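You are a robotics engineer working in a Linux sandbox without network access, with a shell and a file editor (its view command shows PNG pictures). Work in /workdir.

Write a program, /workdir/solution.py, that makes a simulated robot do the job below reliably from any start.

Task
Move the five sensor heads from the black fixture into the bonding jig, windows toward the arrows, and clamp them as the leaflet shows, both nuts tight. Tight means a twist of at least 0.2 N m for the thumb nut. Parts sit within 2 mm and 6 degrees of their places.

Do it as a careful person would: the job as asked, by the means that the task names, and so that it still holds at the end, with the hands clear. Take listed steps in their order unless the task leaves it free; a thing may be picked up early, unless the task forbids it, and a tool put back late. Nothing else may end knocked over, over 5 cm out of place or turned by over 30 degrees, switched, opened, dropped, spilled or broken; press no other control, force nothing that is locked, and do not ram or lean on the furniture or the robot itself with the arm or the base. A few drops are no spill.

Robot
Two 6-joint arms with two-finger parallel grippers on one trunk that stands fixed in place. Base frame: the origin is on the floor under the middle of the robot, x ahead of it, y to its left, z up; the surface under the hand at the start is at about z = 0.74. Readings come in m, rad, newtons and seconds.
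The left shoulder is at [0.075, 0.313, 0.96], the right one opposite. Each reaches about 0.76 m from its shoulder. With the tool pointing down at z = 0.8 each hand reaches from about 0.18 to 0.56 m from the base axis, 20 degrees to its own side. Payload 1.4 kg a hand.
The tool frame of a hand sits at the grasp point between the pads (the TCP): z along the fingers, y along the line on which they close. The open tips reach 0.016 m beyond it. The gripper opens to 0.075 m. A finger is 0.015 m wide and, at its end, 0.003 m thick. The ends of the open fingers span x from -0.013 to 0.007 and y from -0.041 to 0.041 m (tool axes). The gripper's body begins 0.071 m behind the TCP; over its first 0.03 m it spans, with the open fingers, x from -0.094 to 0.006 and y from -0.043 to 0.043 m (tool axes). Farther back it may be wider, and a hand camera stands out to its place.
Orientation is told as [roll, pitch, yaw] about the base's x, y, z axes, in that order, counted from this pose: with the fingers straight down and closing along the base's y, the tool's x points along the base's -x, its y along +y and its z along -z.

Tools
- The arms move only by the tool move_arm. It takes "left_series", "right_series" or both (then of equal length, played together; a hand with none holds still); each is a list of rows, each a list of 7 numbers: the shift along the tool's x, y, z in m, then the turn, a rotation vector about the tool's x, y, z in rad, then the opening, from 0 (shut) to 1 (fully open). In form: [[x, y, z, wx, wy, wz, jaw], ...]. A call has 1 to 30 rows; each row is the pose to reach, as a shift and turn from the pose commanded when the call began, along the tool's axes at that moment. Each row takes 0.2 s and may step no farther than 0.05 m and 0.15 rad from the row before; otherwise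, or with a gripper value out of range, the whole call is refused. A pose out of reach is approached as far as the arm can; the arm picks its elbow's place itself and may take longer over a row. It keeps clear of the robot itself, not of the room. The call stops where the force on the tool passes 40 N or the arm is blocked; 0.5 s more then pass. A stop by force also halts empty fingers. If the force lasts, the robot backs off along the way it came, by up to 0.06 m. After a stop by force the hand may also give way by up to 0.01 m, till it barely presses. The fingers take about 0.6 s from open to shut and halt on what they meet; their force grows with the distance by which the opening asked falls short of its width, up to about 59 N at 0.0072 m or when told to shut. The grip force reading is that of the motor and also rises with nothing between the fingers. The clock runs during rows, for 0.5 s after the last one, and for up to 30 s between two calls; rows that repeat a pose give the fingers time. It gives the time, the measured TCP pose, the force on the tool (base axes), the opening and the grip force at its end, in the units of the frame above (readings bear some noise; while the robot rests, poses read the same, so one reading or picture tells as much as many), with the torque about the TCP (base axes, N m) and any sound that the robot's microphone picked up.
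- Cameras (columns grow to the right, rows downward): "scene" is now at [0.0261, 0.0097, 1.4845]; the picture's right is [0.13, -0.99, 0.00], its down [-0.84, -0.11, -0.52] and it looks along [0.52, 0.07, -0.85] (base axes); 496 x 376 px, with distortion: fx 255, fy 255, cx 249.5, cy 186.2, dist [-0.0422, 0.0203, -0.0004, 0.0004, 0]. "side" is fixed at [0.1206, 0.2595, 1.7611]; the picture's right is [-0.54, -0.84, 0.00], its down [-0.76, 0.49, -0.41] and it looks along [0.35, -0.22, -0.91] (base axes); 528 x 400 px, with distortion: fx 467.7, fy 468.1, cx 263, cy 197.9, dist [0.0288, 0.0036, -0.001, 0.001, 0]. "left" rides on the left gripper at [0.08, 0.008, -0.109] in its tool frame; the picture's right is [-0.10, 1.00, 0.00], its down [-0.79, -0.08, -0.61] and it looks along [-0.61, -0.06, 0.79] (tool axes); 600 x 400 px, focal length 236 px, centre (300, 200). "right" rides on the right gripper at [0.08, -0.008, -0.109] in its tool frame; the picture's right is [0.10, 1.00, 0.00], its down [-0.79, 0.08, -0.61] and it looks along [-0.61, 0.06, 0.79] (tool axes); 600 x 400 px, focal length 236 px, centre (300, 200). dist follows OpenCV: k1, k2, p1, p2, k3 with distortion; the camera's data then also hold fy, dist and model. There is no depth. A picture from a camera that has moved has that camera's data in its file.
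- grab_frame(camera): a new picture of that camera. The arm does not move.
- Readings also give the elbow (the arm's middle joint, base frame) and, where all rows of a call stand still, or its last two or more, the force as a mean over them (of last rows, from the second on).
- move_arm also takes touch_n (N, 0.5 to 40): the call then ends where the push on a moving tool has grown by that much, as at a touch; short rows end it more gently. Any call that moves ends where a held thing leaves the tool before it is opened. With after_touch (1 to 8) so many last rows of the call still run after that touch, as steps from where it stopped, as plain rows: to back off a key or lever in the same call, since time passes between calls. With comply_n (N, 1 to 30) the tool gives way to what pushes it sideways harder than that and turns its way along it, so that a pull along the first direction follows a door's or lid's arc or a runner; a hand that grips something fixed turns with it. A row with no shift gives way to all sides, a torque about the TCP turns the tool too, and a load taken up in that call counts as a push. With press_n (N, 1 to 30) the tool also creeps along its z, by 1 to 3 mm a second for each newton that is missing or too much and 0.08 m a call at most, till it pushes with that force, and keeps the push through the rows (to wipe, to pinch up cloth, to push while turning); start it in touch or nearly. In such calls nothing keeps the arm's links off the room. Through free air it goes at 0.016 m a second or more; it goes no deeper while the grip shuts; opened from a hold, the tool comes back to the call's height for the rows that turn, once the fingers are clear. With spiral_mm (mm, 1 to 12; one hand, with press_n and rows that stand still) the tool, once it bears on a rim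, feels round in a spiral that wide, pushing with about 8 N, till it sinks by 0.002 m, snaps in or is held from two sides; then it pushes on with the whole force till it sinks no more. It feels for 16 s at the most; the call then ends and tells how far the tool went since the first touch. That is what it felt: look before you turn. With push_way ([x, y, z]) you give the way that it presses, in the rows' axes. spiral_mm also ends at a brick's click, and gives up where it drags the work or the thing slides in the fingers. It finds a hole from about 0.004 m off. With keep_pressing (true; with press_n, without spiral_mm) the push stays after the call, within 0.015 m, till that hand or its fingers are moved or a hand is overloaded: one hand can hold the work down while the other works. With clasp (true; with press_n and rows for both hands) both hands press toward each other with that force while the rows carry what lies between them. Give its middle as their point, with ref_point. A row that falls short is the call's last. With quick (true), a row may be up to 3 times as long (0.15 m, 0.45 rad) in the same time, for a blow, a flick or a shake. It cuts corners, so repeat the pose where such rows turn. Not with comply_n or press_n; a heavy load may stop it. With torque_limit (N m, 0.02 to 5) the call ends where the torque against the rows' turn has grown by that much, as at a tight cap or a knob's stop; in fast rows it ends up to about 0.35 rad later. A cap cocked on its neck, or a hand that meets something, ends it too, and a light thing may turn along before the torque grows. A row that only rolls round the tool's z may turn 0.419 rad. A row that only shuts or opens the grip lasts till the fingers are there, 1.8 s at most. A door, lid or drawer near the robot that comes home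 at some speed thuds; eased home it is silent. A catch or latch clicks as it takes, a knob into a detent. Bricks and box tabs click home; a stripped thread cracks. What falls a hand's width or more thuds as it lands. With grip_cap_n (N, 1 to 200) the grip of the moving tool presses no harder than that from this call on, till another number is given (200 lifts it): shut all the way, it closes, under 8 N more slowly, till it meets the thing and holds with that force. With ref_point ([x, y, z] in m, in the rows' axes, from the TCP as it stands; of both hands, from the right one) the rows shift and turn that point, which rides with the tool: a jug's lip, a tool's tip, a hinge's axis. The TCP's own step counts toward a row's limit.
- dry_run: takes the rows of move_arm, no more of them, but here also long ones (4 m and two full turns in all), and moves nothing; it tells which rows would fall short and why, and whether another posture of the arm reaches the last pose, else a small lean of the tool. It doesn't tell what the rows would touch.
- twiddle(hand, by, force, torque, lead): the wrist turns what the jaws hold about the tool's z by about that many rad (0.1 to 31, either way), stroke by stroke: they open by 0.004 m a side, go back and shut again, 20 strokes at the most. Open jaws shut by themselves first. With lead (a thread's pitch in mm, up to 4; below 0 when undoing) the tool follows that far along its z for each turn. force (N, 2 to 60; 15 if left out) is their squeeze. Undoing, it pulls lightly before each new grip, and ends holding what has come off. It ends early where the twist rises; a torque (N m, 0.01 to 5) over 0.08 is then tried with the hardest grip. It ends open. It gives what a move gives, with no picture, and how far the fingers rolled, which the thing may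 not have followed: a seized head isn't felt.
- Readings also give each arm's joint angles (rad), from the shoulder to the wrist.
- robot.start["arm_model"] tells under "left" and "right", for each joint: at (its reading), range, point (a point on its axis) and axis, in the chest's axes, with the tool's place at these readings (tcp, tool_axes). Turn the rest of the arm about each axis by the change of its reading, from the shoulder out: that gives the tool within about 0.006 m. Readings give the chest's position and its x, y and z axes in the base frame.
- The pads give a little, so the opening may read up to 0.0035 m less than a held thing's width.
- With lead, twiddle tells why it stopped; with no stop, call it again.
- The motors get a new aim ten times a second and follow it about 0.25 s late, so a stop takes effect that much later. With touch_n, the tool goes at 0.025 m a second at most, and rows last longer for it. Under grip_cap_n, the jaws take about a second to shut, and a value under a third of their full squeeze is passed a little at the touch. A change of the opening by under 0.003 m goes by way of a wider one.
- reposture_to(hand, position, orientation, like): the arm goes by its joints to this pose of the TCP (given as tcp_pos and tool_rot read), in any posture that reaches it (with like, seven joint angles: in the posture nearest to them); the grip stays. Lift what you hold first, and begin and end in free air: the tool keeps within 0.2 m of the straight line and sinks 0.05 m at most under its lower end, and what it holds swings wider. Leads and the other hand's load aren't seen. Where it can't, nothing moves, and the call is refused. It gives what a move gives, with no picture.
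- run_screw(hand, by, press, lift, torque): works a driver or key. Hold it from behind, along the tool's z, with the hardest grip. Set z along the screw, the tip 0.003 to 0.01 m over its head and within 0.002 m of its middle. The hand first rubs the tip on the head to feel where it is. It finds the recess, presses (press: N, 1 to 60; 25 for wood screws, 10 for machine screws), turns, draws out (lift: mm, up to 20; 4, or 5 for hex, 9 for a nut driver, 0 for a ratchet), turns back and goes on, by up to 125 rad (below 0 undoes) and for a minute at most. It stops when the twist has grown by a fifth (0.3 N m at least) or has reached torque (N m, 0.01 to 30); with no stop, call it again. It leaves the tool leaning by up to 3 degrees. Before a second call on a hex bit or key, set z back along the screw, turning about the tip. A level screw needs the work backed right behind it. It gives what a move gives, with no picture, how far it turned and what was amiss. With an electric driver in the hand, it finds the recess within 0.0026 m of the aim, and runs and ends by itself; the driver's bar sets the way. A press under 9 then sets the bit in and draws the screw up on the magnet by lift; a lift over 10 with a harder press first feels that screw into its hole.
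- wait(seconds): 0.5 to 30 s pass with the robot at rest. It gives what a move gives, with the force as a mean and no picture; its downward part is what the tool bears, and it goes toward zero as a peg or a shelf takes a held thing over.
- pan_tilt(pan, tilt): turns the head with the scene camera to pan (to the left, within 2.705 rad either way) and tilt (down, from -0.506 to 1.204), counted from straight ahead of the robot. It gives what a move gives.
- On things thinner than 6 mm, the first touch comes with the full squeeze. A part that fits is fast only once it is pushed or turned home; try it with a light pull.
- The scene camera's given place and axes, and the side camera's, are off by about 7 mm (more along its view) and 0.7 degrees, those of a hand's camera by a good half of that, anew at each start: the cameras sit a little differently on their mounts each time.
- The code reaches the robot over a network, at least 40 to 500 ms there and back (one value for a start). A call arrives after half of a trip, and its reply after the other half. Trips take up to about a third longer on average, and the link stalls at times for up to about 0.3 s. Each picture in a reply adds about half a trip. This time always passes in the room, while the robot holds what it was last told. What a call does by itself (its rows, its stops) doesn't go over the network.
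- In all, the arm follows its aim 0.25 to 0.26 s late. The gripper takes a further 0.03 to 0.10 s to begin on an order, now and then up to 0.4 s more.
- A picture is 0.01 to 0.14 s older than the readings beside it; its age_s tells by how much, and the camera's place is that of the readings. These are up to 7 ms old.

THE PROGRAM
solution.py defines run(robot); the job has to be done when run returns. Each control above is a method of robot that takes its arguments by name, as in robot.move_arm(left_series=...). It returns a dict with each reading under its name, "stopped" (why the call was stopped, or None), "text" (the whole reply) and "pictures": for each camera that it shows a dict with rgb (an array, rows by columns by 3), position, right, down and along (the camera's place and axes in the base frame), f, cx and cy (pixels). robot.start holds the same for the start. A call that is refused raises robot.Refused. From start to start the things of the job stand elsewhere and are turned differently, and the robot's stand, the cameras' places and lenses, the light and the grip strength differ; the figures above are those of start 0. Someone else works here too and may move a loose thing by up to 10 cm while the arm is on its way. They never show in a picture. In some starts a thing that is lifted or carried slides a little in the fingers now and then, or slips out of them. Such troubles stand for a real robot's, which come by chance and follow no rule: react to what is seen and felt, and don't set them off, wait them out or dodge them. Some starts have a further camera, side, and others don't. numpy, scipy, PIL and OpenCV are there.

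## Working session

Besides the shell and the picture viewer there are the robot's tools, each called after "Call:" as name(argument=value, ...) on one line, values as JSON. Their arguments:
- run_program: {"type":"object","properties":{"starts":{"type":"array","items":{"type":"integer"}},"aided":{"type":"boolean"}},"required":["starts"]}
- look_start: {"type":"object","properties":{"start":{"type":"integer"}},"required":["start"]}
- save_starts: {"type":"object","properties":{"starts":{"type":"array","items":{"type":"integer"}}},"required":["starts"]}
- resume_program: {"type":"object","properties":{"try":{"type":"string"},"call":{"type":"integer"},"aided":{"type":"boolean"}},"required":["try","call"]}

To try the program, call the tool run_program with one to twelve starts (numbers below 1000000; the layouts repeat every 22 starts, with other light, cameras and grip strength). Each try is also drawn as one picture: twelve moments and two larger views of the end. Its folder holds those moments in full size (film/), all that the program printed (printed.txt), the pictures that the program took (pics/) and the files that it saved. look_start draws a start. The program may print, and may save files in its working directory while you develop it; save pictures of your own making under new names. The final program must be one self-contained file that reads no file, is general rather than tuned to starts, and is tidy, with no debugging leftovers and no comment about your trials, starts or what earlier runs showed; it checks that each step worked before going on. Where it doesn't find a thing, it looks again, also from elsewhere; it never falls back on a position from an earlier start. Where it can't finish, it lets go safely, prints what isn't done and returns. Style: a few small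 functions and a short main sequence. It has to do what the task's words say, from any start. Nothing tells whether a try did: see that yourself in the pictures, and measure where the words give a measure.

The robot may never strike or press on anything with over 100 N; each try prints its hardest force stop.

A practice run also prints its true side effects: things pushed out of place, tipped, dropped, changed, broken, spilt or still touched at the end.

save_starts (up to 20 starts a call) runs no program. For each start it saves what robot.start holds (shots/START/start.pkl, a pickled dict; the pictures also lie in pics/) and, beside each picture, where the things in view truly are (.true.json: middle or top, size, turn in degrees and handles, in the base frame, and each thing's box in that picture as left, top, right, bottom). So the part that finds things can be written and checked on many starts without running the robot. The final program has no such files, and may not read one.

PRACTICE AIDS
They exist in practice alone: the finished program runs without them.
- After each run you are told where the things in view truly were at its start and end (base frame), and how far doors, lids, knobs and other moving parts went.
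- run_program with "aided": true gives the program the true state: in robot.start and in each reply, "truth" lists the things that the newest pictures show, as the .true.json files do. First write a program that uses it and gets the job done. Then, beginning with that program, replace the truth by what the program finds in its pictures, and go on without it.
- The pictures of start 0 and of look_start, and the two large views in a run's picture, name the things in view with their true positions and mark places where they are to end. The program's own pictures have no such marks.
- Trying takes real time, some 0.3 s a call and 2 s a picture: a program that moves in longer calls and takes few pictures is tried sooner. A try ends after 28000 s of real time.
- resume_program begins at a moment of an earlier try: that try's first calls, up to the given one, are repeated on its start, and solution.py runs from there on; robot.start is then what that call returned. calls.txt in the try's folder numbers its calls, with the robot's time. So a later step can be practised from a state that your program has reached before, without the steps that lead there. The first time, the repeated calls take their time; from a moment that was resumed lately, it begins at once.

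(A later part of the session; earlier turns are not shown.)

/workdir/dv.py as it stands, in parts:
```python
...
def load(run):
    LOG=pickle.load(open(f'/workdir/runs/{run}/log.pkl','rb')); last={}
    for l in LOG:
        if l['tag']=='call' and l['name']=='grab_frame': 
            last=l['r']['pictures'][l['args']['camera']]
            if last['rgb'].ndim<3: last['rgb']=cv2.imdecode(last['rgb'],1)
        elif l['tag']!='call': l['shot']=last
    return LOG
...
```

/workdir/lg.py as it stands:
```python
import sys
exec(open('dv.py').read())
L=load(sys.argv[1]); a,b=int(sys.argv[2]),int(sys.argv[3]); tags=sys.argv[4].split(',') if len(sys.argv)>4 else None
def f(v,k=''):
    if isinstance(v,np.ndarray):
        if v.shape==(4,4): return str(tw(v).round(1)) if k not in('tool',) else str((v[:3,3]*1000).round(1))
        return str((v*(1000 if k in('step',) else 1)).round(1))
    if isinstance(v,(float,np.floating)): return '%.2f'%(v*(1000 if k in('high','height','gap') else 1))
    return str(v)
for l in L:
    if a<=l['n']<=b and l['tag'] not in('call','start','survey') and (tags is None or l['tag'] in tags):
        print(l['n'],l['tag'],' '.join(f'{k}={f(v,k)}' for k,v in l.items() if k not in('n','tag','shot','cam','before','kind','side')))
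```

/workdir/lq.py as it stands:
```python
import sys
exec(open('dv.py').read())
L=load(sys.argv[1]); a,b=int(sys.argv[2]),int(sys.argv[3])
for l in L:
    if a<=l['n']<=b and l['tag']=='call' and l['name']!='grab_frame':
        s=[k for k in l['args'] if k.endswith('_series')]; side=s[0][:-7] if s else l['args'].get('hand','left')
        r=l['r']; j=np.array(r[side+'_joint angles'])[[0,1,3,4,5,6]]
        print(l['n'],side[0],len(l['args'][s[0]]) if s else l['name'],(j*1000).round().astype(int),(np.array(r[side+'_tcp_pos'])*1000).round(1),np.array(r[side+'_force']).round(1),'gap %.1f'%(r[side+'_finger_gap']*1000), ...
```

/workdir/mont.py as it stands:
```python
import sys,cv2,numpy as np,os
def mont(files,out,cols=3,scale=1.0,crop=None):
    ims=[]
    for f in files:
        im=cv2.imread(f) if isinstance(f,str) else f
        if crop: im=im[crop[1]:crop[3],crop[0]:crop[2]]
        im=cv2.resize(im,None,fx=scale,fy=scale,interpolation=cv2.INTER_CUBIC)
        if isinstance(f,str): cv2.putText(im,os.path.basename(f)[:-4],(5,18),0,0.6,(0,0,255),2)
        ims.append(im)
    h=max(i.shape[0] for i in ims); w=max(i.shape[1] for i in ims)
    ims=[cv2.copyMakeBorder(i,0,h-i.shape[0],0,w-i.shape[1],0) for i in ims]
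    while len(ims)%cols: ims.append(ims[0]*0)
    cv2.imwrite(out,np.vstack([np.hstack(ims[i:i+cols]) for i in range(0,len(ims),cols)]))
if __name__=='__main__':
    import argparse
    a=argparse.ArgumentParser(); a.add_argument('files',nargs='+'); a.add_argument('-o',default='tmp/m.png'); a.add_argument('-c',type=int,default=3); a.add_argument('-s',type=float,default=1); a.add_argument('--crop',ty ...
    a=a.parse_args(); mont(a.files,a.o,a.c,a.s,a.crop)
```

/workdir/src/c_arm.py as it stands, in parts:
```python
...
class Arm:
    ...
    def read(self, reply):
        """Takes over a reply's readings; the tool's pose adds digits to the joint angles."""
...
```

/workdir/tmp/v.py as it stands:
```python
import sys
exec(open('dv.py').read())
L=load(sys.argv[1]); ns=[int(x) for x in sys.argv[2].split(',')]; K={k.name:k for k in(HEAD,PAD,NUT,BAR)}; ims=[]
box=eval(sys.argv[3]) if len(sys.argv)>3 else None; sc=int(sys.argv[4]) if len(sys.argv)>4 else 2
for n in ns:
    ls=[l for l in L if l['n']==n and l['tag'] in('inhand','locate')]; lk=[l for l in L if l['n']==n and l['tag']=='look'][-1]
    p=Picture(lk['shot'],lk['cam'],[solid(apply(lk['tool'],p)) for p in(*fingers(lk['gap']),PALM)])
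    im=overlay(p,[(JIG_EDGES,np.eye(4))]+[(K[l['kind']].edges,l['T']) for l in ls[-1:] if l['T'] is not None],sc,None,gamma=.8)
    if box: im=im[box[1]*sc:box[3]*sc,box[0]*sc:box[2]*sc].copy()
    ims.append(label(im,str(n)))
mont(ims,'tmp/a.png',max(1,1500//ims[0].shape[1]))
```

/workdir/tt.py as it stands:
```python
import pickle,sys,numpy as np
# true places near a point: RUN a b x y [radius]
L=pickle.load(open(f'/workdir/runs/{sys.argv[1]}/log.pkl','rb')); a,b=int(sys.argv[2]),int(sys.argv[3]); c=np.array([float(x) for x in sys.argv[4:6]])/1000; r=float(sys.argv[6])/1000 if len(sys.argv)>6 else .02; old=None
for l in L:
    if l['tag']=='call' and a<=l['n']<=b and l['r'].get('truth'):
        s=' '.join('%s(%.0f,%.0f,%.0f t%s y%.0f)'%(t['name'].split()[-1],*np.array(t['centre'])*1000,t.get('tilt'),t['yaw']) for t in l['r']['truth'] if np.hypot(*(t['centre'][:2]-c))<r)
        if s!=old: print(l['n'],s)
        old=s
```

```bash
cd /workdir; python3 lg.py 037_start68 455 525 plan,line,depth,shut,held,trouble,gauge | cut -c1-170; python3 lq.py 037_start68 462 488 | cut -c1-150; python3 - <<'E'
exec(open('/workdir/dv.py').read())
L=load('037_start68')
for l in L:
    if l['tag']=='call' and l['n']==486: print(l['r']['text'][-900:], l['r']['stopped'])
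E
```

```text
456 line off=0.91 step=[-12.   -0.    0.    0.2 -36.2  -2.1] height=12.66
458 gauge high=-0.76 miss=[-0.2 -0.4 -0.6 -1.3  0.3 -0. ]
461 line off=2.31 step=[ 0.   0.   0.  -2.7 -3.8 -7.4] height=9.41
464 line off=2.58 step=[ 0.   0.   0.  -2.7  4.3  1.7] height=9.45
466 line off=1.13 step=[ 0.   0.   0.  -1.5  0.4  1.9] height=9.53
482 plan what=pressure pad at=[-235.6 -197.   -12.     0.     0.   -20.5] arm=left grip=y0 l20 r0 a0 to=[ 0.  72.   9.8  0.   0.   0. ] cost=0.10
486 trouble why=the left arm stopped: out of reach
518 plan what=pressure pad at=[-235.6 -197.   -12.     0.     0.   -20.6] arm=left grip=y0 l20 r0 a0 to=[ 0.  72.   9.8  0.   0.   0. ] cost=0.10
522 trouble why=the left arm stopped: out of reach
462 l 2 [ 360  808 1442  581 1686  354] [504.6 136.9 793.1] [-1.6  0.1  0.1] gap 17.0 
463 l 2 [ 360  808 1442  592 1684  354] [502.3 137.5 792.8] [-0.5  0.3 -0.2] gap 17.0 
465 l 2 [ 360  808 1442  590 1681  354] [502.5 137.2 792.9] [ 2.6 -1.1  0.1] gap 17.0 
467 l 9 [ 360  841 1438  586 1682  353] [498.9 138.5 778.7] [-6.8  2.3  4.1] gap 17.0 
469 l 8 [ 358  840 1438  585 1681  353] [500.  138.8 779.6] [-1.3  0.9  0.3] gap 17.8 
470 l 8 [ 358  840 1436  586 1681  353] [500.1 138.7 779.7] [-2.2  0.1 -1.2] gap 19.7 
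471 l 8 [ 360  840 1436  585 1681  354] [499.8 138.1 779.7] [-1.5  0.8 -0.5] gap 28.8 
472 l 7 [ 358  806 1438  583 1681  354] [505.5 136.6 794.6] [ 2.4 -0.2 -2.4] gap 28.8 
473 l 18 [ 389 1073  791 1237 1517 -539] [505.2 132.4 829.6] [1.  0.1 1.7] gap 74.9 
475 l 18 [ 393  714 1466  681 1785  593] [490.  134.3 826.7] [-0.1 -0.2  1.8] gap 74.9 
477 l 14 [-449  414 1593 1011 1614  232] [386.7 453.9 908.5] [5.6 2.7 0.2] gap 74.9 
478 l 13 [-1021   241  1641  1304  1581    -9] [204.7 539.9 960.7] [ 0.4  0.4 -0.7] gap 74.9 
480 r 17 [  16  262 1881  958 1548  -54] [ 352.6 -294.3  891.2] [-0.1  0.   2.2] gap 74.6 
481 r 16 [ 759  326 2065  668 1543  -37] [268.8 -97.2 828.4] [1.2 1.2 1. ] gap 74.6 
483 r 17 [-288  262 1813 1051 1553  -40] [ 340.1 -381.8  908.3] [ 0.3  0.5 -3.4] gap 74.6 
484 r 16 [-1063   243  1641  1281  1559   -44] [ 199.2 -549.7  959.1] [ 0.5  0.5 -0.6] gap 74.6 
485 l 21 [ 274  492 1574  902 1646  422] [434.5 188.8 884. ] [-5.3  1.6 -0.2] gap 32.4 
486 l 21 [1103  719 1557  613 1782  712] [267.8 -96.8 801.7] [ 0.9 -0.7  2.8] gap 32.4 
487 l 8 [1103  719 1562  606 1782  712] [267.9 -96.9 801.2] [ 0.2 -0.9  1.5] gap 31.2 
488 l 19 [ -79  414 1634  962 1625  300] [420.4 324.8 898.2] [ 6.6 -0.2  0.6] gap 31.2 
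eft_tool_rot: [-0.01, -0.328, -0.363]
left_force: [0.9, -0.7, 2.8]
left_wrist_torque: [0.04, 0.08, -0.05]
left_finger_gap: 0.0324
left_finger_force: 0.0
left_joint angles: [1.103, 0.719, 0.0, 1.557, 0.613, 1.782, 0.712]
left_elbow: [0.147, 0.127, 1.1591]
left hand out of reach, approached as far as the arm can: row 16 (row 16: the arm would meet the robot's body; short by 0.004 m and 0.0 rad)
right_tcp_pos: [0.1992, -0.55, 0.9594]
right_tool_rot: [0.014, 0.021, -1.019]
right_force: [1.0, -0.6, -1.2]
right_wrist_torque: [-0.05, -0.04, -0.04]
right_finger_gap: 0.0746
right_finger_force: 0.0
right_joint angles: [-1.063, 0.243, 0.0, 1.639, 1.281, 1.559, -0.045]
right_elbow: [0.101, -0.373, 1.2161]
left joints allow a turn about the tool's z of: [1.745, -1.222]
chest position: [-0.0002, -0.0001, 0.96]
chest axes: [[1.0, 0.0, 0.0], [0.0, 1.0, 0.0], [0.0, 0.0, 1.0]]
head pan, tilt: [0.0, 0.998] None
```

```bash
cd /workdir && python3 lg.py 037_start78 30 135 plan,early,depth,shut,held,trouble,skip,joint | cut -c1-170; python3 lq.py 037_start78 48 58 | cut -c1-150; python3 lg.py 037_start78 495 570 plan,depth,shut,held,trouble,skip,locate | cut -c1-170
```

```text
38 early what=clamp bar at=[130.8 -32.5 -12.    0.    0.   92.6] now=12.52 later=12.52
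38 plan what=clamp bar at=[130.8 -32.5 -12.    0.    0.   92.6] arm=left grip=y0 l40 r20 a-54 to=[-220.  -40.  -12.   -0.   -0.  -90.] cost=12.52
50 depth high=1.63 miss=[ 0.9 -0.7  1.2  0.6 -0.1 -0.1]
51 shut gap=17.80 force=52.20
51 held miss=[ 2.6 -0.9  0.8  0.6  0.1 -0.2] fixed=True
54 trouble why=the left arm stopped: stopped in row 16 (left hand): the held thing left the tool; the com
62 early what=pressure pad at=[  88.7 -112.1  -12.    -0.    -0.  -134.9] now=30.00 later=30.00
64 early what=pressure pad at=[ 174.8 -201.1  -12.    -0.    -0.  -137.7] now=4.50 later=4.50
64 plan what=pressure pad at=[ 174.8 -201.1  -12.    -0.    -0.  -137.7] arm=right grip=y0 l40 r-8 a0 to=[-160.  -80.  -12.    0.    0.   45.] cost=4.50
73 depth high=-1.03 miss=[-0.1 -0.5 -1.1 -1.5 -1.5  0.1]
74 shut gap=17.60 force=35.60
74 held miss=[ 1.1  0.  -0.5 -1.5 -1.3  0.2] fixed=False
88 skip why=no hand can take the sensor head where it lies
90 skip why=no hand can take the sensor head where it lies
92 skip why=no hand can take the sensor head where it lies
94 skip why=no hand can take the sensor head where it lies
96 skip why=no hand can take the sensor head where it lies
96 trouble why=no hand can take the sensor head where it lies
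106 trouble why=STRAY clamp bar [ -4.8 -63.7   4.    0.    0.  -87.8] False
112 plan what=sensor head at=[ 19.7 207.3  22.2  -0.   -0.  -90.4] arm=left grip=y0 l30 r0 a0 to=[  0.  -72.    3.8   0.    0.    0. ] cost=1.18
119 depth high=-1.36 miss=[-1.1 -0.  -1.  -1.  -0.8 -0. ]
120 shut gap=19.40 force=58.80
120 trouble why=the fingers did not shut on the sensor head
127 plan what=sensor head at=[ 19.6 207.1  22.2  -0.   -0.  -90.5] arm=left grip=y0 l30 r0 a0 to=[  0.  -72.    3.8   0.    0.    0. ] cost=1.18
134 depth high=0.22 miss=[-0.3 -0.1  0.4 -0.8 -0.7  0.4]
135 shut gap=11.80 force=33.00
135 held miss=[ 0.1  0.1  0.  -0.8 -0.7  0.4] fixed=True
48 l 3 [  305  1272   819   572  1089 -1180] [630.   78.1 746.9] [-2.   1.3  5.1] gap 32.3 
49 l 3 [  305  1276   810   578  1089 -1180] [630.3  77.4 746.8] [-6.8  2.4  5. ] gap 32.3 
51 l 8 [  307  1276   806   579  1086 -1180] [630.4  76.1 747.9] [-3.2  0.6  2.7] gap 17.8 
52 l 6 [  305  1267   815   581  1084 -1180] [629.9  76.7 750.8] [ 5.3 -1.8 -3.8] gap 17.1 
53 l 5 [  305  1243   820   578  1084 -1180] [633.6  75.8 763.8] [ 5.9 -1.5 -3.9] gap 17.0 
54 l 18 [  447   604  1475   604  1117 -1030] [493.2  49.1 885.3] [-4.8  1.4  0.1] gap 9.0 stopped in row 16 (left hand): the held thing left the tool
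55 l 15 [-291  342 1618  934 1614 -419] [414.5 433.2 929.8] [ 2.3  1.2 -1.2] gap 9.0 
56 l 14 [-969  237 1663 1330 1641   10] [202.5 527.5 959.1] [ 0.2  0.8 -0.5] gap 9.0 
57 l reposture_to [-1073   225  1676  1285  1597   -51] [186.  545.7 956.6] [ 0.4  2.3 -0.4] gap 9.0 
58 r reposture_to [-1086   223  1662  1271  1564   -86] [ 189.6 -551.6  958.9] [ 2.1 -4.4  1.5] gap 75.0 
519 locate T=[-0.  35.6  9.8  0.   0.   0.3] share=0.95
521 locate T=[-0.1 35.5  9.8  0.   0.  -0.1] share=0.90
527 locate T=[  88.6 -112.2  -12.    -0.    -0.  -134.4] share=0.88
527 skip why=no hand can take the pressure pad where it lies
529 locate T=[-194.7 -205.2  -11.9   -0.    -0.  -167.4] share=0.33
529 skip why=the pressure pad is not where it was
531 locate T=[ -34.8 -486.9  -11.9    0.     0.  -131.6] share=0.28
531 skip why=the pressure pad is not where it was
531 trouble why=the pressure pad is not where it was
535 locate T=[-0.2 72.   3.2  0.   0.   1.4] share=0.81
537 locate T=[ 0.  71.7  3.2 -0.   0.  -1.6] share=0.88
542 locate T=[ -0.3 -72.3   9.7   0.    0.    0.4] share=0.96
544 locate T=[ -0.4 -72.2   9.7   0.    0.   -0.4] share=0.86
549 locate T=[ -0.2 -35.7   9.7   0.    0.   -0. ] share=0.96
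551 locate T=[ -0.1 -35.6   9.7  -0.    0.   -0.6] share=0.99
553 locate T=[-0.3  0.1  9.6  0.   0.  -0.1] share=0.93
555 locate T=[-0.2  0.2  9.6  0.   0.  -0.6] share=0.99
557 locate T=[ 0.  35.4  9.5  0.   0.   0.4] share=0.89
559 locate T=[ 0.2 35.5  9.5  0.   0.   0.7] share=0.95
565 locate T=[  88.6 -112.2  -12.    -0.    -0.  -134.6] share=0.89
565 skip why=no hand can take the pressure pad where it lies
567 locate T=[-196.  -203.5  -12.    -0.    -0.   -15.1] share=0.32
567 skip why=the pressure pad is not where it was
569 locate T=[ -36.8 -486.6  -12.     0.    -0.  -113.5] share=0.31
569 skip why=the pressure pad is not where it was
569 trouble why=the pressure pad is not where it was
```

View /workdir/runs/037_start78/film.png

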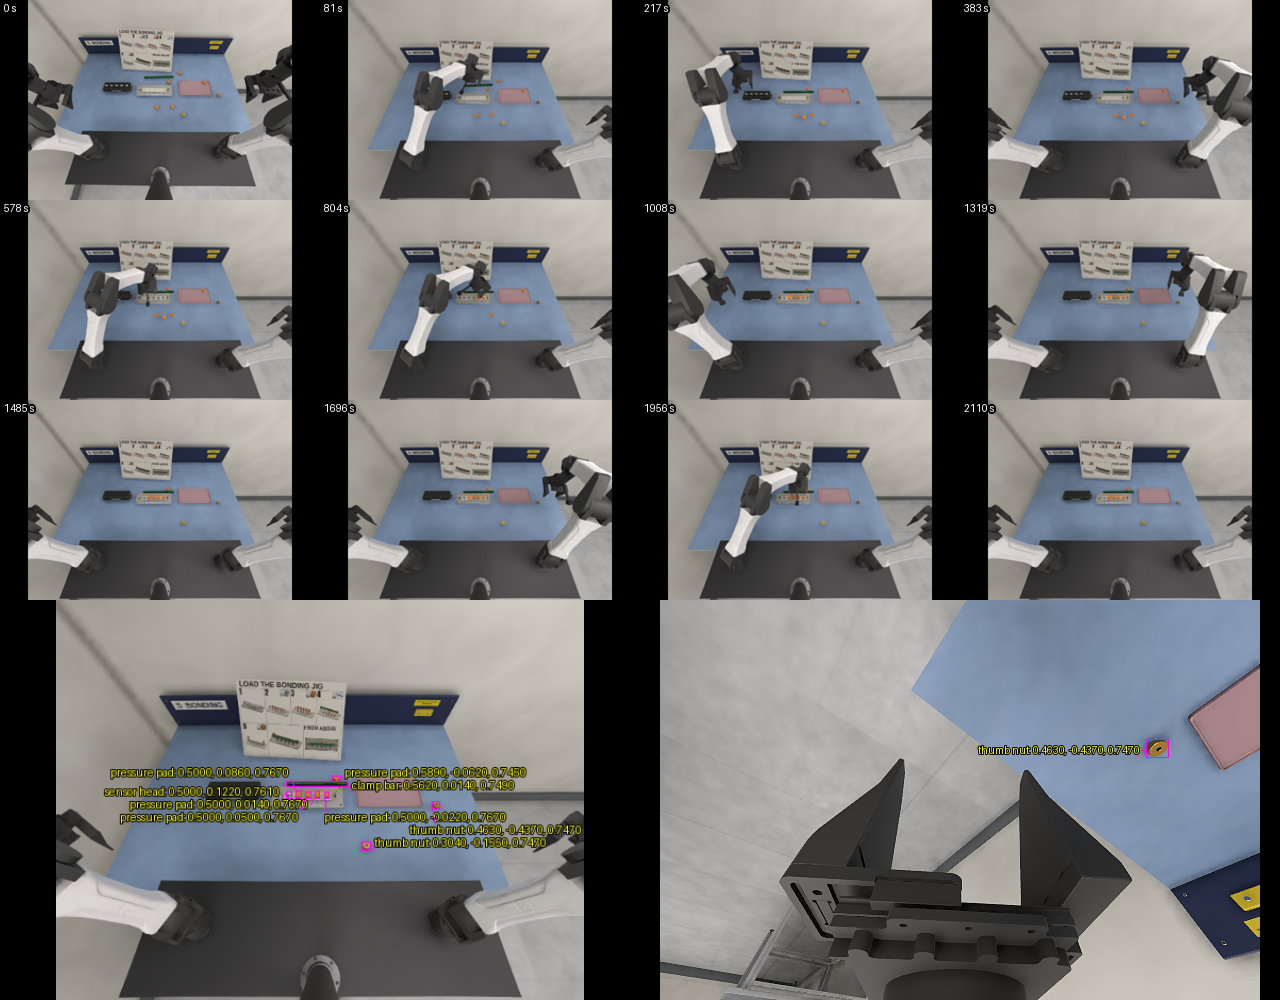

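```bash
cd /workdir && python3 lg.py 037_start67 30 110 plan,early,depth,shut,held,trouble,skip | cut -c1-170; python3 lq.py 037_start67 66 80 | cut -c1-190; python3 lg.py 037_start82 660 700 plan,depth,shut,held,trouble,inhand,gauge,contact | cut -c1-170;  python3 lg.py 037_start85 650 684 plan,depth,shut,held,trouble,inhand,gauge,contact | cut -c1-170
```

```text
38 early what=clamp bar at=[ 98.1  37.2 -12.    0.    0.   94.6] now=8.80 later=8.80
38 plan what=clamp bar at=[ 98.1  37.2 -12.    0.    0.   94.6] arm=left grip=y0 l35 r16 a-54 to=[-220.  -40.  -12.   -0.   -0.  -90.] cost=8.80
44 depth high=0.58 miss=[ 0.4 -0.7  0.2 -0.2 -0.3 -0.1]
45 shut gap=17.70 force=48.40
45 held miss=[ 2.3 -0.9  1.8 -0.2 -0.3 -0. ] fixed=True
57 early what=thumb nut at=[ 110.3 -127.2  -12.    -0.    -0.  -178.4] now=3.00 later=3.00
59 early what=pressure pad at=[154.2 -29.4 -12.    0.    0.  -81. ] now=14.24 later=30.00
59 plan what=pressure pad at=[154.2 -29.4 -12.    0.    0.  -81. ] arm=right grip=y90 l50 r8 a-9 to=[-160.  -40.  -12.    0.    0.  -45.] cost=14.24
69 depth high=-1.89 miss=[-4.1  0.2  1.9  2.  10.5  0.7]
70 shut gap=24.80 force=31.70
70 held miss=[ 4.3 -1.2  2.9  2.  11.   0.6] fixed=False
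73 trouble why=the right arm stopped: stopped in row 15 (right hand): the force on the tool passed its li
87 early what=thumb nut at=[ 110.4 -127.1  -12.     0.     0.   179.1] now=3.01 later=3.01
93 plan what=sensor head at=[ 19.5 207.2  22.3  -0.   -0.  -90.2] arm=left grip=y0 l20 r8 a0 to=[-160.  -40.  -12.    0.    0.    0.] cost=1.41
99 depth high=0.92 miss=[-0.1 -0.9  0.9 -0.8 -0.6 -0.6]
100 shut gap=12.10 force=30.60
100 held miss=[-0.1 -0.4  1.9 -0.9 -0.5 -0.4] fixed=True
66 r 2 [ 410 1339  716  168 1644  202] [690.8 -29.  779.3] [ 1.6  0.1 -0.9] gap 36.0 
68 r 5 [ 412 1365  717  166 1644  202] [686.5 -30.6 762.3] [-5.8 -2.6  3.5] gap 36.0 
70 r 8 [ 410 1361  705  173 1646  202] [688.8 -30.  768.1] [-9.7 -3.6  1. ] gap 24.8 
71 r 6 [ 412 1344  703  175 1646  202] [691.8 -28.1 780.4] [ 1.   0.1 -3.4] gap 24.8 
72 r 17 [ 559  517 2068 -483 1524  -23] [493.9 -21.2 854. ] [ 4.6  2.8 -2.3] gap 24.8 
73 r 16 [  620   627  2594 -1168  1424  -147] [381.1 -48.7 775.5] [-1.4 -0.1  5.1] gap 24.8 stopped in row 15 (right hand): the force on the tool passed its limit
74 l reposture_to [-1089   192  1700  1236  1560   -99] [187.9 550.7 958. ] [-3.5 -4.5 -2.9] gap 34.1 
75 r 16 [  820   686  2372 -1011  1564   -70] [375.4  35.8 775.6] [-6.7 -5.7 17.1] gap 24.8 
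76 r 10 [  824   688  2374 -1009  1560   -70] [373.7  36.1 774.2] [-4.3 -5.4 22.1] gap 24.8 
77 r 8 [  824   684  2372 -1007  1562   -70] [374.5  36.6 776.1] [-0.3  1.2  1.8] gap 24.8 
78 r 8 [  824   682  2372 -1007  1562   -70] [374.5  36.7 776.1] [-0.4  0.6 -0.3] gap 34.7 
79 r 8 [  822   646  2372 -1007  1562   -72] [379.2  41.5 792.8] [ 0.6  1.3 -4.8] gap 34.7 
80 r 8 [  824   648  2372 -1007  1562   -72] [378.9  41.6 792.4] [-0.2  0.  -1. ] gap 34.7 
661 inhand T=[  2.  110.2  53.    0.2  -0.5  58.6] share=0.84 moved=[-0.1  0.1 -0.  -0.   0.5  0. ]
663 inhand T=[ -0.6 108.4  42.    0.2   0.7  58.5] share=0.92 moved=[-0.1  0.1 -0.   0.1  0.4  0. ]
663 contact high=3.95 miss=[-0.1  0.8  4.   0.5  0.5 13.5] aim=(0, 0)
666 inhand T=[  1.7 109.4  51.1   0.2  -0.1  58.6] share=0.90 moved=[-0.1  0.1 -0.   0.   0.6  0. ]
668 inhand T=[  2.1 109.4  51.4   0.2  -0.3  58.8] share=0.93 moved=[-0.1  0.1 -0.   0.   0.5  0. ]
671 inhand T=[  0.8 110.5  51.5   0.   -0.1  58.5] share=0.90 moved=[-0.1  0.1 -0.  -0.   0.5  0. ]
673 inhand T=[  1.3 110.   51.5   0.3  -0.2  58.7] share=0.90 moved=[-0.1  0.1 -0.  -0.   0.5  0. ]
675 inhand T=[ -1.4 108.2  41.5   0.1   0.9  58.5] share=0.92 moved=[-0.1  0.1 -0.   0.   0.4  0. ]
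675 contact high=3.54 miss=[-0.8  1.1  3.5  0.4  0.7 13.6] aim=(0, 0)
677 inhand T=[  0.8 108.5  54.6   0.3  -0.6  58.7] share=0.89 moved=[-0.   0.  -0.  -0.1  0.3  0. ]
680 inhand T=[  3.2 116.3  58.3   1.2  -1.   45.2] share=0.89 moved=[-0.1  0.1 -0.   0.   0.3  0. ]
682 inhand T=[  3.  115.6  39.6   0.6   0.4  45.2] share=0.95 moved=[-0.1  0.2 -0.   0.   0.8  0. ]
682 gauge high=-3.46 miss=[ 4.3  0.1 -3.4  0.7  0.2  0.2]
685 inhand T=[ -0.9 111.7  59.2   1.1  -0.8  45.3] share=0.61 moved=[ 0.  -0.4 -0.1  0.  -0.1 -0. ]
688 inhand T=[  4.  114.9  61.5   1.8  -2.3  45.3] share=0.59 moved=[ 0.1 -0.9 -0.1  0.2 -0.4 -0. ]
690 inhand T=[  3.  116.4  61.7   1.7  -2.   45.5] share=0.54 moved=[-0.1 -0.2 -0.1 -0.1  0.  -0. ]
692 inhand T=[ -0.8 112.9  42.4   1.2  -0.1  45.4] share=0.61 moved=[-0.1  0.3 -0.2  0.1  0.1  0. ]
692 gauge high=-0.77 miss=[-0.3  0.9 -0.6  1.  -0.5  0.4]
694 inhand T=[ -0.2 112.2  56.7   1.4  -1.1  45.4] share=0.60 moved=[-0.  -0.2 -0.1 -0.1  0.2  0. ]
697 inhand T=[  3.4 111.3  57.5   1.   -2.1  45. ] share=0.47 moved=[ 0.  -0.8 -0.   0.1 -0.   0. ]
697 trouble why=the thumb nut is not to be seen between the fingers
656 depth high=1.02 miss=[-0.6 -0.8  1.7 -0.1 -0.3  0.1]
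657 shut gap=23.70 force=49.40
657 held miss=[-0.  -0.8  1.6 -0.1 -0.3 -0.1] fixed=False
661 inhand T=[  3.6 112.5  52.8   0.1  -0.6  43.9] share=0.88 moved=[ 0.3  0.2  0.8 -0.   0.2  0. ]
663 inhand T=[  1.3 114.5  53.4   0.5  -0.4  45.1] share=0.81 moved=[ 0.3  0.2  0.8 -0.   0.3  0. ]
665 inhand T=[  0.1 111.   36.3  -0.1   0.5  44.7] share=0.83 moved=[ 0.3  0.2  0.8 -0.  -0.1 -0. ]
665 gauge high=-6.76 miss=[-1.  -1.1 -6.7  0.   0.5 -0.3]
668 inhand T=[ -6.7 100.7  55.3  -0.8   1.8  44.7] share=0.73 moved=[-0.6  0.1 -0.7 -0.   2.5  0.1]
671 inhand T=[  2.1 116.   62.2   2.5  -3.6  45.3] share=0.68 moved=[-0.2  0.  -0.4 -0.   0.5  0. ]
674 inhand T=[  4.5 114.8  62.7   1.6  -4.   44.8] share=0.57 moved=[-0.2 -0.7 -0.3  0.1  0.6  0. ]
677 inhand T=[  3.1 116.6  62.9   1.3  -3.9  45. ] share=0.72 moved=[-0.3  0.1 -0.3 -0.1  0.8  0. ]
679 inhand T=[ -1.8 112.7  36.2   0.3  -0.5  45. ] share=0.74 moved=[-0.5  0.2 -0.6  0.1  2.   0. ]
679 gauge high=-6.83 miss=[-1.1  1.4 -6.8  0.1 -0.6 -0. ]
681 inhand T=[-8.3 98.9 53.4  0.1 -0.5 44.9] share=0.42 moved=[-0.2 -2.3 -0.6 -0.   1.1  0. ]
681 trouble why=the thumb nut is not to be seen between the fingers
```

```bash
cd /workdir && python3 lg.py 037_start84 700 880 plan,depth,shut,held,trouble,gauge,contact | cut -c1-170; python3 lg.py 037_start69 820 1000 plan,depth,shut,held,trouble,gauge,contact | cut -c1-170
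```

```text
703 contact high=5.08 miss=[ 0.2  0.2  5.1  0.2  0.9 13.9] aim=(0, 0)
710 contact high=6.66 miss=[-0.1  0.4  6.7  0.6  0.8 16.2] aim=(-0.7, 0)
732 contact high=5.39 miss=[ 1.2  1.3  5.4  0.3 -0.1  9.5] aim=(0.7, 0)
742 contact high=5.12 miss=[ 0.9 -0.7  5.1 -0.2  1.1 10. ] aim=(0.7, 0)
749 gauge high=0.22 miss=[-0.2 -1.4  0.3  0.1  0.8 -0.1]
758 contact high=4.57 miss=[ 0.3  0.6  4.6 -0.2  2.6 -0.9] aim=(0, 0.7)
767 contact high=4.68 miss=[-0.1 -0.3  4.7 -0.1  2.9  2.2] aim=(0, -0.7)
789 contact high=6.31 miss=[-0.   2.2  6.3  0.4  0.6 20.4] aim=(-1.3, 0)
803 contact high=5.86 miss=[ 0.3  1.2  5.9  0.1  0.7 21.3] aim=(-1.3, 0)
820 contact high=5.90 miss=[-0.5  0.2  5.9  0.4  0.7 22. ] aim=(-1.3, 0)
836 contact high=5.87 miss=[ 2.2  0.9  5.9  0.4  0.2 22.9] aim=(-1.3, 0)
837 trouble why=the thumb nut does not go into its seat
847 plan what=thumb nut at=[ -98.9   42.5  -12.    -0.    -0.  -177.8] arm=left grip=y0 l20 r0 a2 to=[  0. 108.  38.   0.   0. -15.] cost=0.51
851 depth high=-0.28 miss=[ 0.2  0.3 -0.4  0.3 -0.  -0.1]
852 shut gap=23.30 force=40.40
852 held miss=[ 0.6 -0.1  0.2  0.3  0.  -0.1] fixed=True
860 gauge high=0.06 miss=[ 0.3 -1.2  0.1  0.2 -0.5  0. ]
867 contact high=0.05 miss=[-0.2  0.1  0.  -0.2 -0.5 -3.1] aim=(0, 0)
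830 contact high=4.38 miss=[-0.3  0.5  4.4 -0.1  0.2 -7.4] aim=(0, 0)
836 contact high=4.22 miss=[-0.4  1.2  4.2 -0.1  0.1 -7.7] aim=(-0.7, 0)
843 contact high=4.08 miss=[-0.6  0.9  4.1 -0.2  0.4 -7.8] aim=(-0.7, 0)
855 contact high=5.09 miss=[ 0.5  1.   5.1 -0.3  0.1 -7.8] aim=(0.7, 0)
859 contact high=5.30 miss=[ 1.3  0.8  5.3 -0.2  0.1 -7.8] aim=(0.7, 0)
871 contact high=5.20 miss=[ 1.  -1.7  5.2 -0.1 -0.  -8.9] aim=(0.7, 0)
878 gauge high=-0.15 miss=[ 0.6 -0.4  0.1 -1.7 -0.5 -0.7]
893 contact high=5.32 miss=[ 3.2 -0.8  5.3 -0.1 -0.1 -8.4] aim=(0.7, 0)
908 contact high=4.92 miss=[ 0.4 -0.3  4.9 -0.2  0.8 -7.7] aim=(0.7, 0)
920 contact high=5.01 miss=[ 1.9  0.2  5.   0.   0.2 -7.2] aim=(0, 0.7)
931 contact high=5.39 miss=[ 0.8  1.6  5.4 -0.1  0.6 -7. ] aim=(0, 0.7)
943 contact high=5.42 miss=[ 3.6  1.7  5.4 -0.1  0.1 -6.5] aim=(0, 0.7)
961 contact high=5.04 miss=[ 0.6  1.9  5.  -0.   0.9 -7. ] aim=(0, 0.7)
962 trouble why=the thumb nut does not go into its seat
972 plan what=thumb nut at=[-96.6  40.9 -12.    0.    0.  177.1] arm=left grip=y0 l20 r0 a2 to=[  0. 108.  38.   0.   0. -30.] cost=0.51
980 depth high=0.14 miss=[ 0.7  0.4 -0.1 -0.   0.1  0. ]
981 shut gap=23.60 force=52.90
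981 held miss=[ 1.2  0.5  0.2  0.   0.2 -0. ] fixed=True
988 gauge high=-0.23 miss=[ 0.2 -0.4 -0.1 -1.  -0.2 -0. ]
```

```bash
cd /workdir && python3 lg.py 037_start84 660 712 plan,depth,shut,held,trouble,gauge,contact,line | cut -c1-170;  python3 lg.py 037_start69 790 845 plan,depth,shut,held,trouble,gauge,contact,line | cut -c1-170; python3 lg.py 037_start82 620 662 plan,depth,shut,held,trouble,gauge,contact | cut -c1-170; python3 lg.py 037_start85 640 657 plan,depth,shut,held,trouble,gauge,contact | cut -c1-170; cat > tmp/ns.py <<'E'
import pickle,glob,numpy as np
for f in sorted(glob.glob('runs/03[067]_*/log.pkl')):
    L=pickle.load(open(f,'rb')); plan=None; out=[]
    for l in L:
        if l['tag']=='plan':
            plan=l
            if l['what']=='thumb nut' and l['to'][2,3]>0: out.append(' | %d %s %s(%.0f):'%(l['n'],l['arm'][0],l['grip'][3:],l['to'][1,3]*1000))
        elif plan and plan['what']=='thumb nut':
            if l['tag']=='gauge': out.append('g%.1f'%(l['high']*1000))
            if l['tag']=='contact': out.append('%.1f'%(l['high']*1000))
    print(f[5:16],' '.join(out))
E
python3 tmp/ns.py
```

```text
661 line off=2.86 step=[ -4.8   0.    0.   -3.7 -32.8 -48. ] height=10.91
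664 line off=1.84 step=[  0.    0.    0.   -2.1 -12.3 -37. ] height=11.34
666 line off=1.43 step=[ -6.8   0.    0.    0.3 -37.4 -45.8] height=11.50
668 contact high=5.15 miss=[ 2.1 -0.1  5.1  0.   1.   7.3] aim=(0, 0)
670 line off=5.05 step=[  0.   -0.    0.    9.8  -3.8 -11.6] height=8.45
672 line off=1.89 step=[-11.4   0.    0.    0.5 -58.5 -64.4] height=7.34
675 line off=2.44 step=[14.5 -0.   0.  -1.3 77.  89.5] height=7.64
678 line off=2.08 step=[-10.9   0.    0.   -1.5 -54.4 -56.9] height=5.99
682 line off=4.61 step=[ -3.3   0.    0.   -7.4 -22.6 -34.9] height=15.34
685 line off=4.64 step=[ -2.6   0.    0.   -6.8  -9.3 -19.7] height=15.14
688 line off=1.11 step=[ -1.7   0.    0.    0.5 -11.4 -15.6] height=16.33
690 contact high=5.23 miss=[ 2.3 -0.6  5.2  0.3  0.4 14.1] aim=(0, 0)
692 line off=6.03 step=[17.2 -0.   0.   9.2 85.1 99.9] height=7.86
695 line off=1.70 step=[-13.1   0.    0.   -1.1 -60.  -59. ] height=6.01
698 line off=3.54 step=[ -1.4   0.    0.   -2.9 -21.  -37.1] height=4.75
701 line off=1.68 step=[ -2.6   0.    0.   -1.5 -10.4 -14.3] height=5.05
703 contact high=5.08 miss=[ 0.2  0.2  5.1  0.2  0.9 13.9] aim=(0, 0)
705 line off=2.06 step=[ -5.4   0.    0.    3.9 -29.8 -37.4] height=13.72
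708 line off=1.14 step=[ 1.  -0.   0.   0.1  0.2 -7.5] height=14.06
710 contact high=6.66 miss=[-0.1  0.4  6.7  0.6  0.8 16.2] aim=(-0.7, 0)
712 line off=2.69 step=[ 0.5  0.   0.  -2.5  7.7  4.9] height=8.79
791 line off=1.47 step=[ 0.   0.   0.  -9.3 -1.6  2.2] height=16.64
794 line off=1.30 step=[ 0.   0.   0.  -7.9 -2.4  2.3] height=17.59
796 line off=0.43 step=[ 0.  -0.   0.   1.7 -1.3  0. ] height=18.71
798 depth high=-1.79 miss=[-2.1  0.5 -0.7 -0.   0.5  0. ]
799 shut gap=23.60 force=47.40
799 held miss=[-1.1 -0.7 -0.7  0.1  0.6  0.1] fixed=False
803 line off=8.12 step=[ 0.   0.   0.  -8.1 42.5 -1.2] height=8.15
806 line off=0.87 step=[ 0.   0.   0.  -3.4 -2.2 -0.6] height=9.32
808 gauge high=-1.87 miss=[-0.1  0.3 -1.7 -1.8  0.1 -0.7]
810 line off=10.18 step=[  0.    0.    0.   -9.8  55.3 118.2] height=9.52
813 line off=1.77 step=[ 0.  -0.   0.   3.   1.5 12.4] height=10.07
816 line off=2.02 step=[ 0.   0.   0.  -3.1 -2.6 -0.3] height=8.77
819 line off=2.44 step=[ 0.   0.   0.  -2.4 -6.9 -7.8] height=8.70
822 line off=2.37 step=[ 0.  -0.   0.   1.9  6.   4.3] height=8.93
825 line off=2.65 step=[  0.    0.    0.   -2.1  -9.7 -14.5] height=8.67
828 line off=0.54 step=[ 0.  -0.   0.   0.5  0.9  1.3] height=9.35
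830 contact high=4.38 miss=[-0.3  0.5  4.4 -0.1  0.2 -7.4] aim=(0, 0)
832 line off=3.30 step=[ 0.   0.   0.  -5.8  3.9  3.2] height=10.09
834 line off=1.15 step=[ 0.  -0.   0.   2.   1.5  2.5] height=10.57
836 contact high=4.22 miss=[-0.4  1.2  4.2 -0.1  0.1 -7.7] aim=(-0.7, 0)
838 line off=3.41 step=[ 0.  -0.   0.   6.3  2.   0.2] height=9.46
841 line off=0.59 step=[ 0.  -0.   0.   0.7  0.9  2.8] height=8.71
843 contact high=4.08 miss=[-0.6  0.9  4.1 -0.2  0.4 -7.8] aim=(-0.7, 0)
845 line off=4.00 step=[ 0.   0.   0.  -4.7 10.4 11.8] height=11.64
628 contact high=3.85 miss=[-0.5  0.7  3.8  0.3  0.9 11.6] aim=(0, 0)
638 contact high=3.12 miss=[-1.   1.7  3.1  0.2  0.9 11.8] aim=(0, 0)
657 contact high=3.72 miss=[-0.5 -0.4  3.7  0.5  0.6 12.9] aim=(0, 0)
648 plan what=thumb nut at=[-207.9 -283.8  -12.    -0.    -0.  -176.2] arm=right grip=y0 l35 r0 a2 to=[  0. 108.  38.   0.   0.  45.] cost=2.39
656 depth high=1.02 miss=[-0.6 -0.8  1.7 -0.1 -0.3  0.1]
657 shut gap=23.70 force=49.40
657 held miss=[-0.  -0.8  1.6 -0.1 -0.3 -0.1] fixed=False
030_start23  | 703 r l20 r0 a2(-108): g-0.6 0.0  | 765 l l20 r0 a2(108): g-0.9 0.2
030_start25  | 620 r l20 r0 a2(-108): g-0.1 -0.0  | 663 r l35 r0 a2(108): g-1.4 4.8 4.8 3.6 0.2 -0.0
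030_start26 
030_start30 
030_start31  | 629 r l20 r0 a2(-108): g-0.6 -0.1
030_start33  | 664 r l20 r0 a2(-108): g1.4 0.4  | 732 l l20 r0 a2(108): g-0.4 0.1
030_start34  | 799 r l20 r0 a2(-108): g-0.0 0.2  | 876 l l20 r0 a2(108): g-0.3 5.3 0.5
030_start36  | 604 r l20 r0 a2(-108): g-0.3 0.0  | 672 l l20 r0 a2(108): g-0.8 0.1
030_start37  | 657 r l25 r0 a2(-108): g-1.0 0.3  | 722 l l20 r0 a2(108): g-0.4 -0.7
030_start40 
030_start41  | 552 r l15 r0 a2(-108): g-0.3 -0.1  | 595 r l35 r0 a2(108): g-0.9 6.0 6.0 5.9 5.5 4.7 3.4 g-0.2 6.1 5.6 5.6 0.6
030_start43  | 990 r l20 r0 a2(-108): g-0.8 0.1  | 1052 l l20 r0 a2(108): g-1.2 0.1
036_start44  | 569 r l20 r0 a2(-108): g-0.8 0.1  | 609 l l20 r0 a2(108): g-0.8 -0.0
036_start46 
036_start49  | 596 r l20 r0 a2(-108): g-0.2 0.3  | 663 l l20 r0 a2(108): g-0.6 0.2
036_start50  | 607 r l20 r0 a2(-108): g-0.7 0.1  | 676 l l20 r0 a2(108): g-0.5 0.2
036_start51  | 727 r l20 r0 a2(-108): g-1.3 0.2  | 769 r l35 r0 a2(108): g-1.0 4.8 5.1 5.3 5.2 5.5 5.3 g0.2 4.8 5.5 5.5 5.6 4.1 4.7  | 945 l l20 r0 a2(108): g-0.1 -0.0
036_start52 
036_start54  | 590 r l20 r0 a2(-108): g-0.1 0.0  | 639 l l20 r0 a2(108): g-0.4 0.1
036_start57  | 675 r l20 r0 a2(-108): g-0.0 0.2  | 721 l l25 r0 a2(108): g-0.8 0.0
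036_start60 
036_start61  | 653 r l20 r0 a2(-108): g-0.1 0.2  | 714 l l20 r0 a2(108): g-1.5 0.1
036_start62 
036_start64 
037_start67  | 673 r l20 r0 a2(-108): g-0.4 -0.2  | 731 l l20 r0 a2(108): g-0.4 0.3
037_start68 
037_start69  | 746 r l20 r0 a2(-108): g-0.8 0.3  | 789 r l35 r0 a2(108): g-1.9 4.4 4.2 4.1 5.1 5.3 5.2 g-0.1 5.3 4.9 5.0 5.4 5.4 5.0  | 972 l l20 r0 a2(108): g-0.2 0.2
037_start74  | 779 r l20 r0 a2(-108): g-0.7 0.4  | 823 l l25 r0 a2(108): g0.0 -0.0
037_start77  | 617 r l20 r0 a2(-108): g2.1 g0.0 0.1  | 686 l l20 r0 a2(108): g-0.4 0.2
037_start78 
037_start81  | 643 r l25 r0 a2(-108): g-0.3 -0.1  | 683 l l20 r0 a2(108): g-0.6 0.2
037_start82  | 548 r l20 r0 a2(-108): g-0.5 -0.2  | 583 r l35 r0 a2(108): g-0.7 3.4 3.8 3.1 3.7 4.0 3.5 g-3.5 g-0.8  | 707 l l20 r0 a2(108): g0.2 0.0
037_start84  | 599 r l20 r0 a2(-108): g-1.0 0.1  | 636 r l35 r0 a2(108): g-1.2 5.1 5.2 5.1 6.7 5.4 5.1 g0.2 4.6 4.7 6.3 5.9 5.9 5.9  | 847 l l20 r0 a2(108): g0.1 0.0
037_start85  | 606 r l15 r0 a2(-108): g-0.8 0.2  | 648 r l35 r0 a2(108): g-6.8 g-6.8  | 692 l l20 r0 a2(108): g0.9 0.1
037_start86  | 574 r l20 r0 a2(-108): g0.2 0.1  | 637 l l20 r0 a2(108): g-0.0 0.1
037_start87  | 608 r l20 r0 a2(-108): g-0.5 0.1  | 650 l l20 r0 a2(108): g-0.9 0.2
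```

```bash
cd /workdir && cat > tmp/is.py <<'E'
import pickle,glob,numpy as np,collections
R=[]
for f in sorted(glob.glob('runs/03[067]_*/log.pkl')):
    L=pickle.load(open(f,'rb')); cur=None; last=None
    for l in L:
        if l['tag']=='call' and l['name']=='move_arm': last=l['r']
        if l['tag']=='plan':
            cur=None
            if l['to'][2,3]>0:
                cur=dict(run=f[5:16],n=l['n'],what=l['what'],lean=int(l['grip'].split()[1][1:]),arm=l['arm'],c=0,t=[],el=None,cost=l['cost']); R.append(cur)
        elif cur:
            if l['tag']=='contact': cur['c']+=1; cur['el']=last[cur['arm']+'_joint angles'][3]
            if l['tag']=='gauge': cur['el']=last[cur['arm']+'_joint angles'][3]
            if l['tag']=='trouble' and 'held thing' not in l['why']: cur['t'].append(l['why'][:40])
G=collections.defaultdict(list)
for r in R:
    if r['el']: G[r['what'],min(1.5,int(r['el']*10)/10),r['lean']>25].append(r)
for k in sorted(G): print(k,len(G[k]),'contacts',[r['c'] for r in G[k]] if len(G[k])<25 else np.bincount([r['c'] for r in G[k]]),[(r['run'],r['n'],r['t'][0]) for r in G[k] if r['t']][:4])
E
python3 tmp/is.py
```

```text
('clamp bar', 0.8, True) 2 contacts [1, 1] []
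('clamp bar', 0.9, False) 4 contacts [1, 4, 1, 1] [('030_start34', 609, 'the left hand does not come to its aim')]
('clamp bar', 0.9, True) 1 contacts [1] []
('clamp bar', 1.0, False) 5 contacts [3, 2, 1, 1, 1] [('036_start64', 647, 'MISPLACED 10 [-0.57 -0.54  0.74] -0 t4')]
('clamp bar', 1.1, False) 6 contacts [1, 1, 1, 1, 1, 1] []
('clamp bar', 1.2, False) 7 contacts [1, 1, 1, 2, 1, 1, 1] []
('clamp bar', 1.3, False) 3 contacts [1, 1, 1] []
('pressure pad', 0.8, True) 3 contacts [1, 1, 1] [('037_start78', 481, 'the pressure pad is not where it was')]
('pressure pad', 0.9, False) 8 contacts [1, 1, 1, 1, 1, 1, 1, 1] []
('pressure pad', 0.9, True) 15 contacts [1, 1, 1, 1, 1, 1, 1, 1, 1, 1, 1, 1, 1, 2, 1] [('030_start30', 536, 'the pressure pad is not where it was')]
('pressure pad', 1.0, False) 26 contacts [ 0 26] []
('pressure pad', 1.0, True) 13 contacts [1, 1, 1, 1, 1, 1, 1, 1, 1, 1, 1, 1, 1] [('030_start30', 620, 'the pressure pad is not where it was')]
('pressure pad', 1.1, False) 26 contacts [ 0 25  0  1] []
('pressure pad', 1.1, True) 4 contacts [5, 1, 1, 1] []
('pressure pad', 1.2, False) 17 contacts [1, 1, 1, 1, 1, 2, 1, 1, 1, 4, 1, 1, 1, 2, 1, 1, 1] [('030_start40', 307, 'the pressure pad is not to be seen on th'), ('030_start40', 381, 'the pressure pad does not go into its se')]
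('pressure pad', 1.3, False) 18 contacts [1, 1, 1, 2, 1, 1, 1, 1, 1, 1, 1, 1, 1, 1, 1, 1, 1, 1] []
('pressure pad', 1.3, True) 2 contacts [1, 1] []
('pressure pad', 1.4, False) 10 contacts [1, 1, 1, 1, 1, 1, 1, 1, 1, 1] []
('pressure pad', 1.4, True) 1 contacts [2] []
('pressure pad', 1.5, False) 12 contacts [1, 8, 1, 1, 1, 1, 7, 1, 1, 1, 1, 1] [('030_start26', 500, 'MISPLACED 9 [-0.31  2.04  0.79] 12')]
('pressure pad', 1.5, True) 1 contacts [1] []
('sensor head', 0.9, False) 6 contacts [1, 1, 1, 0, 1, 1] [('036_start52', 551, 'the sensor head does not come to rest on')]
('sensor head', 0.9, True) 9 contacts [1, 1, 1, 1, 1, 1, 1, 1, 1] []
('sensor head', 1.0, False) 47 contacts [ 9 36  1  1] [('030_start23', 292, 'MISPLACED 4 [-0.31  0.28  0.91] -3'), ('030_start30', 931, 'the left arm stopped: stopped in row 18 '), ('030_start30', 1001, 'the left arm stopped: stopped in row 18 '), ('030_start30', 1061, 'the left arm stopped: stopped in row 17 ')]
('sensor head', 1.0, True) 15 contacts [3, 1, 1, 1, 1, 1, 1, 1, 1, 1, 0, 1, 1, 1, 1] [('036_start60', 163, 'the sensor head does not come to rest on')]
('sensor head', 1.1, False) 48 contacts [ 0 48] []
('sensor head', 1.1, True) 8 contacts [1, 1, 0, 1, 1, 1, 1, 1] [('036_start60', 220, 'the sensor head does not come to rest on')]
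('sensor head', 1.2, False) 24 contacts [1, 1, 1, 1, 1, 1, 1, 1, 1, 1, 1, 0, 0, 0, 0, 0, 0, 0, 0, 1, 1, 1, 1, 1] [('036_start62', 261, 'the sensor head does not come to rest on'), ('036_start62', 313, 'the sensor head does not come to rest on'), ('036_start62', 358, 'the sensor head does not come to rest on'), ('036_start62', 402, 'the sensor head does not come to rest on')]
('sensor head', 1.3, False) 26 contacts [ 0 26] []
('sensor head', 1.4, False) 8 contacts [1, 1, 1, 1, 1, 1, 1, 1] []
('sensor head', 1.5, False) 2 contacts [3, 1] []
('thumb nut', 0.9, False) 1 contacts [1] []
('thumb nut', 0.9, True) 4 contacts [5, 10, 6, 12] [('037_start82', 583, 'the thumb nut is not to be seen between '), ('037_start84', 636, 'the thumb nut does not go into its seat')]
('thumb nut', 1.0, False) 7 contacts [1, 1, 1, 1, 1, 1, 1] []
('thumb nut', 1.0, True) 2 contacts [12, 0] [('037_start69', 789, 'the thumb nut does not go into its seat'), ('037_start85', 648, 'the thumb nut is not to be seen between ')]
('thumb nut', 1.1, False) 3 contacts [1, 1, 1] []
('thumb nut', 1.2, False) 14 contacts [1, 1, 1, 1, 1, 1, 1, 1, 1, 1, 1, 1, 1, 1] []
('thumb nut', 1.2, True) 1 contacts [12] [('036_start51', 769, 'the thumb nut does not go into its seat')]
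('thumb nut', 1.3, False) 6 contacts [2, 1, 1, 1, 1, 1] []
('thumb nut', 1.4, False) 9 contacts [1, 1, 1, 1, 1, 1, 1, 1, 1] []
('thumb nut', 1.5, False) 9 contacts [1, 1, 1, 1, 1, 1, 1, 1, 1] []
```

```bash
cd /workdir && python3 lg.py 037_start67 59 70 locate,leaning | cut -c1-170; python3 tt.py 037_start67 59 72 704 -29 | head; python3 tmp/v.py 037_start67 62,67,69 '(200,90,400,240)' 3
```

```text
59 locate T=[154.2 -29.4 -12.    0.   -0.  -81. ] share=0.99
61 locate T=[153.  -28.8 -11.6   0.    0.  -81.1] share=1.00
64 locate T=[154.1 -28.6 -11.1   0.    0.  -81.4] share=0.98
67 locate T=[154.1 -28.4 -11.1   0.    0.  -81.9] share=0.94
69 leaning flat=0.61 better=1.00 tilt=11.06
69 locate T=[153.8 -28.  -13.9  -9.1   7.9 -80.8] share=1.00
59 pad(704,-29,745 t0 y-81)
70 pad(706,-27,749 t6 y-81)
71 pad(709,-26,760 t6 y-81)
72 Traceback (most recent call last):
  File "/workdir/tmp/v.py", line 6, in <module>
    ls=[l for l in L if l['n']==n and l['tag'] in('inhand','locate')]; lk=[l for l in L if l['n']==n and l['tag']=='look'][-1]
                                                                          ~~~~~~~~~~~~~~~~~~~~~~~~~~~~~~~~~~~~~~~~~~~~~~~~^^^^
IndexError: list index out of range
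```

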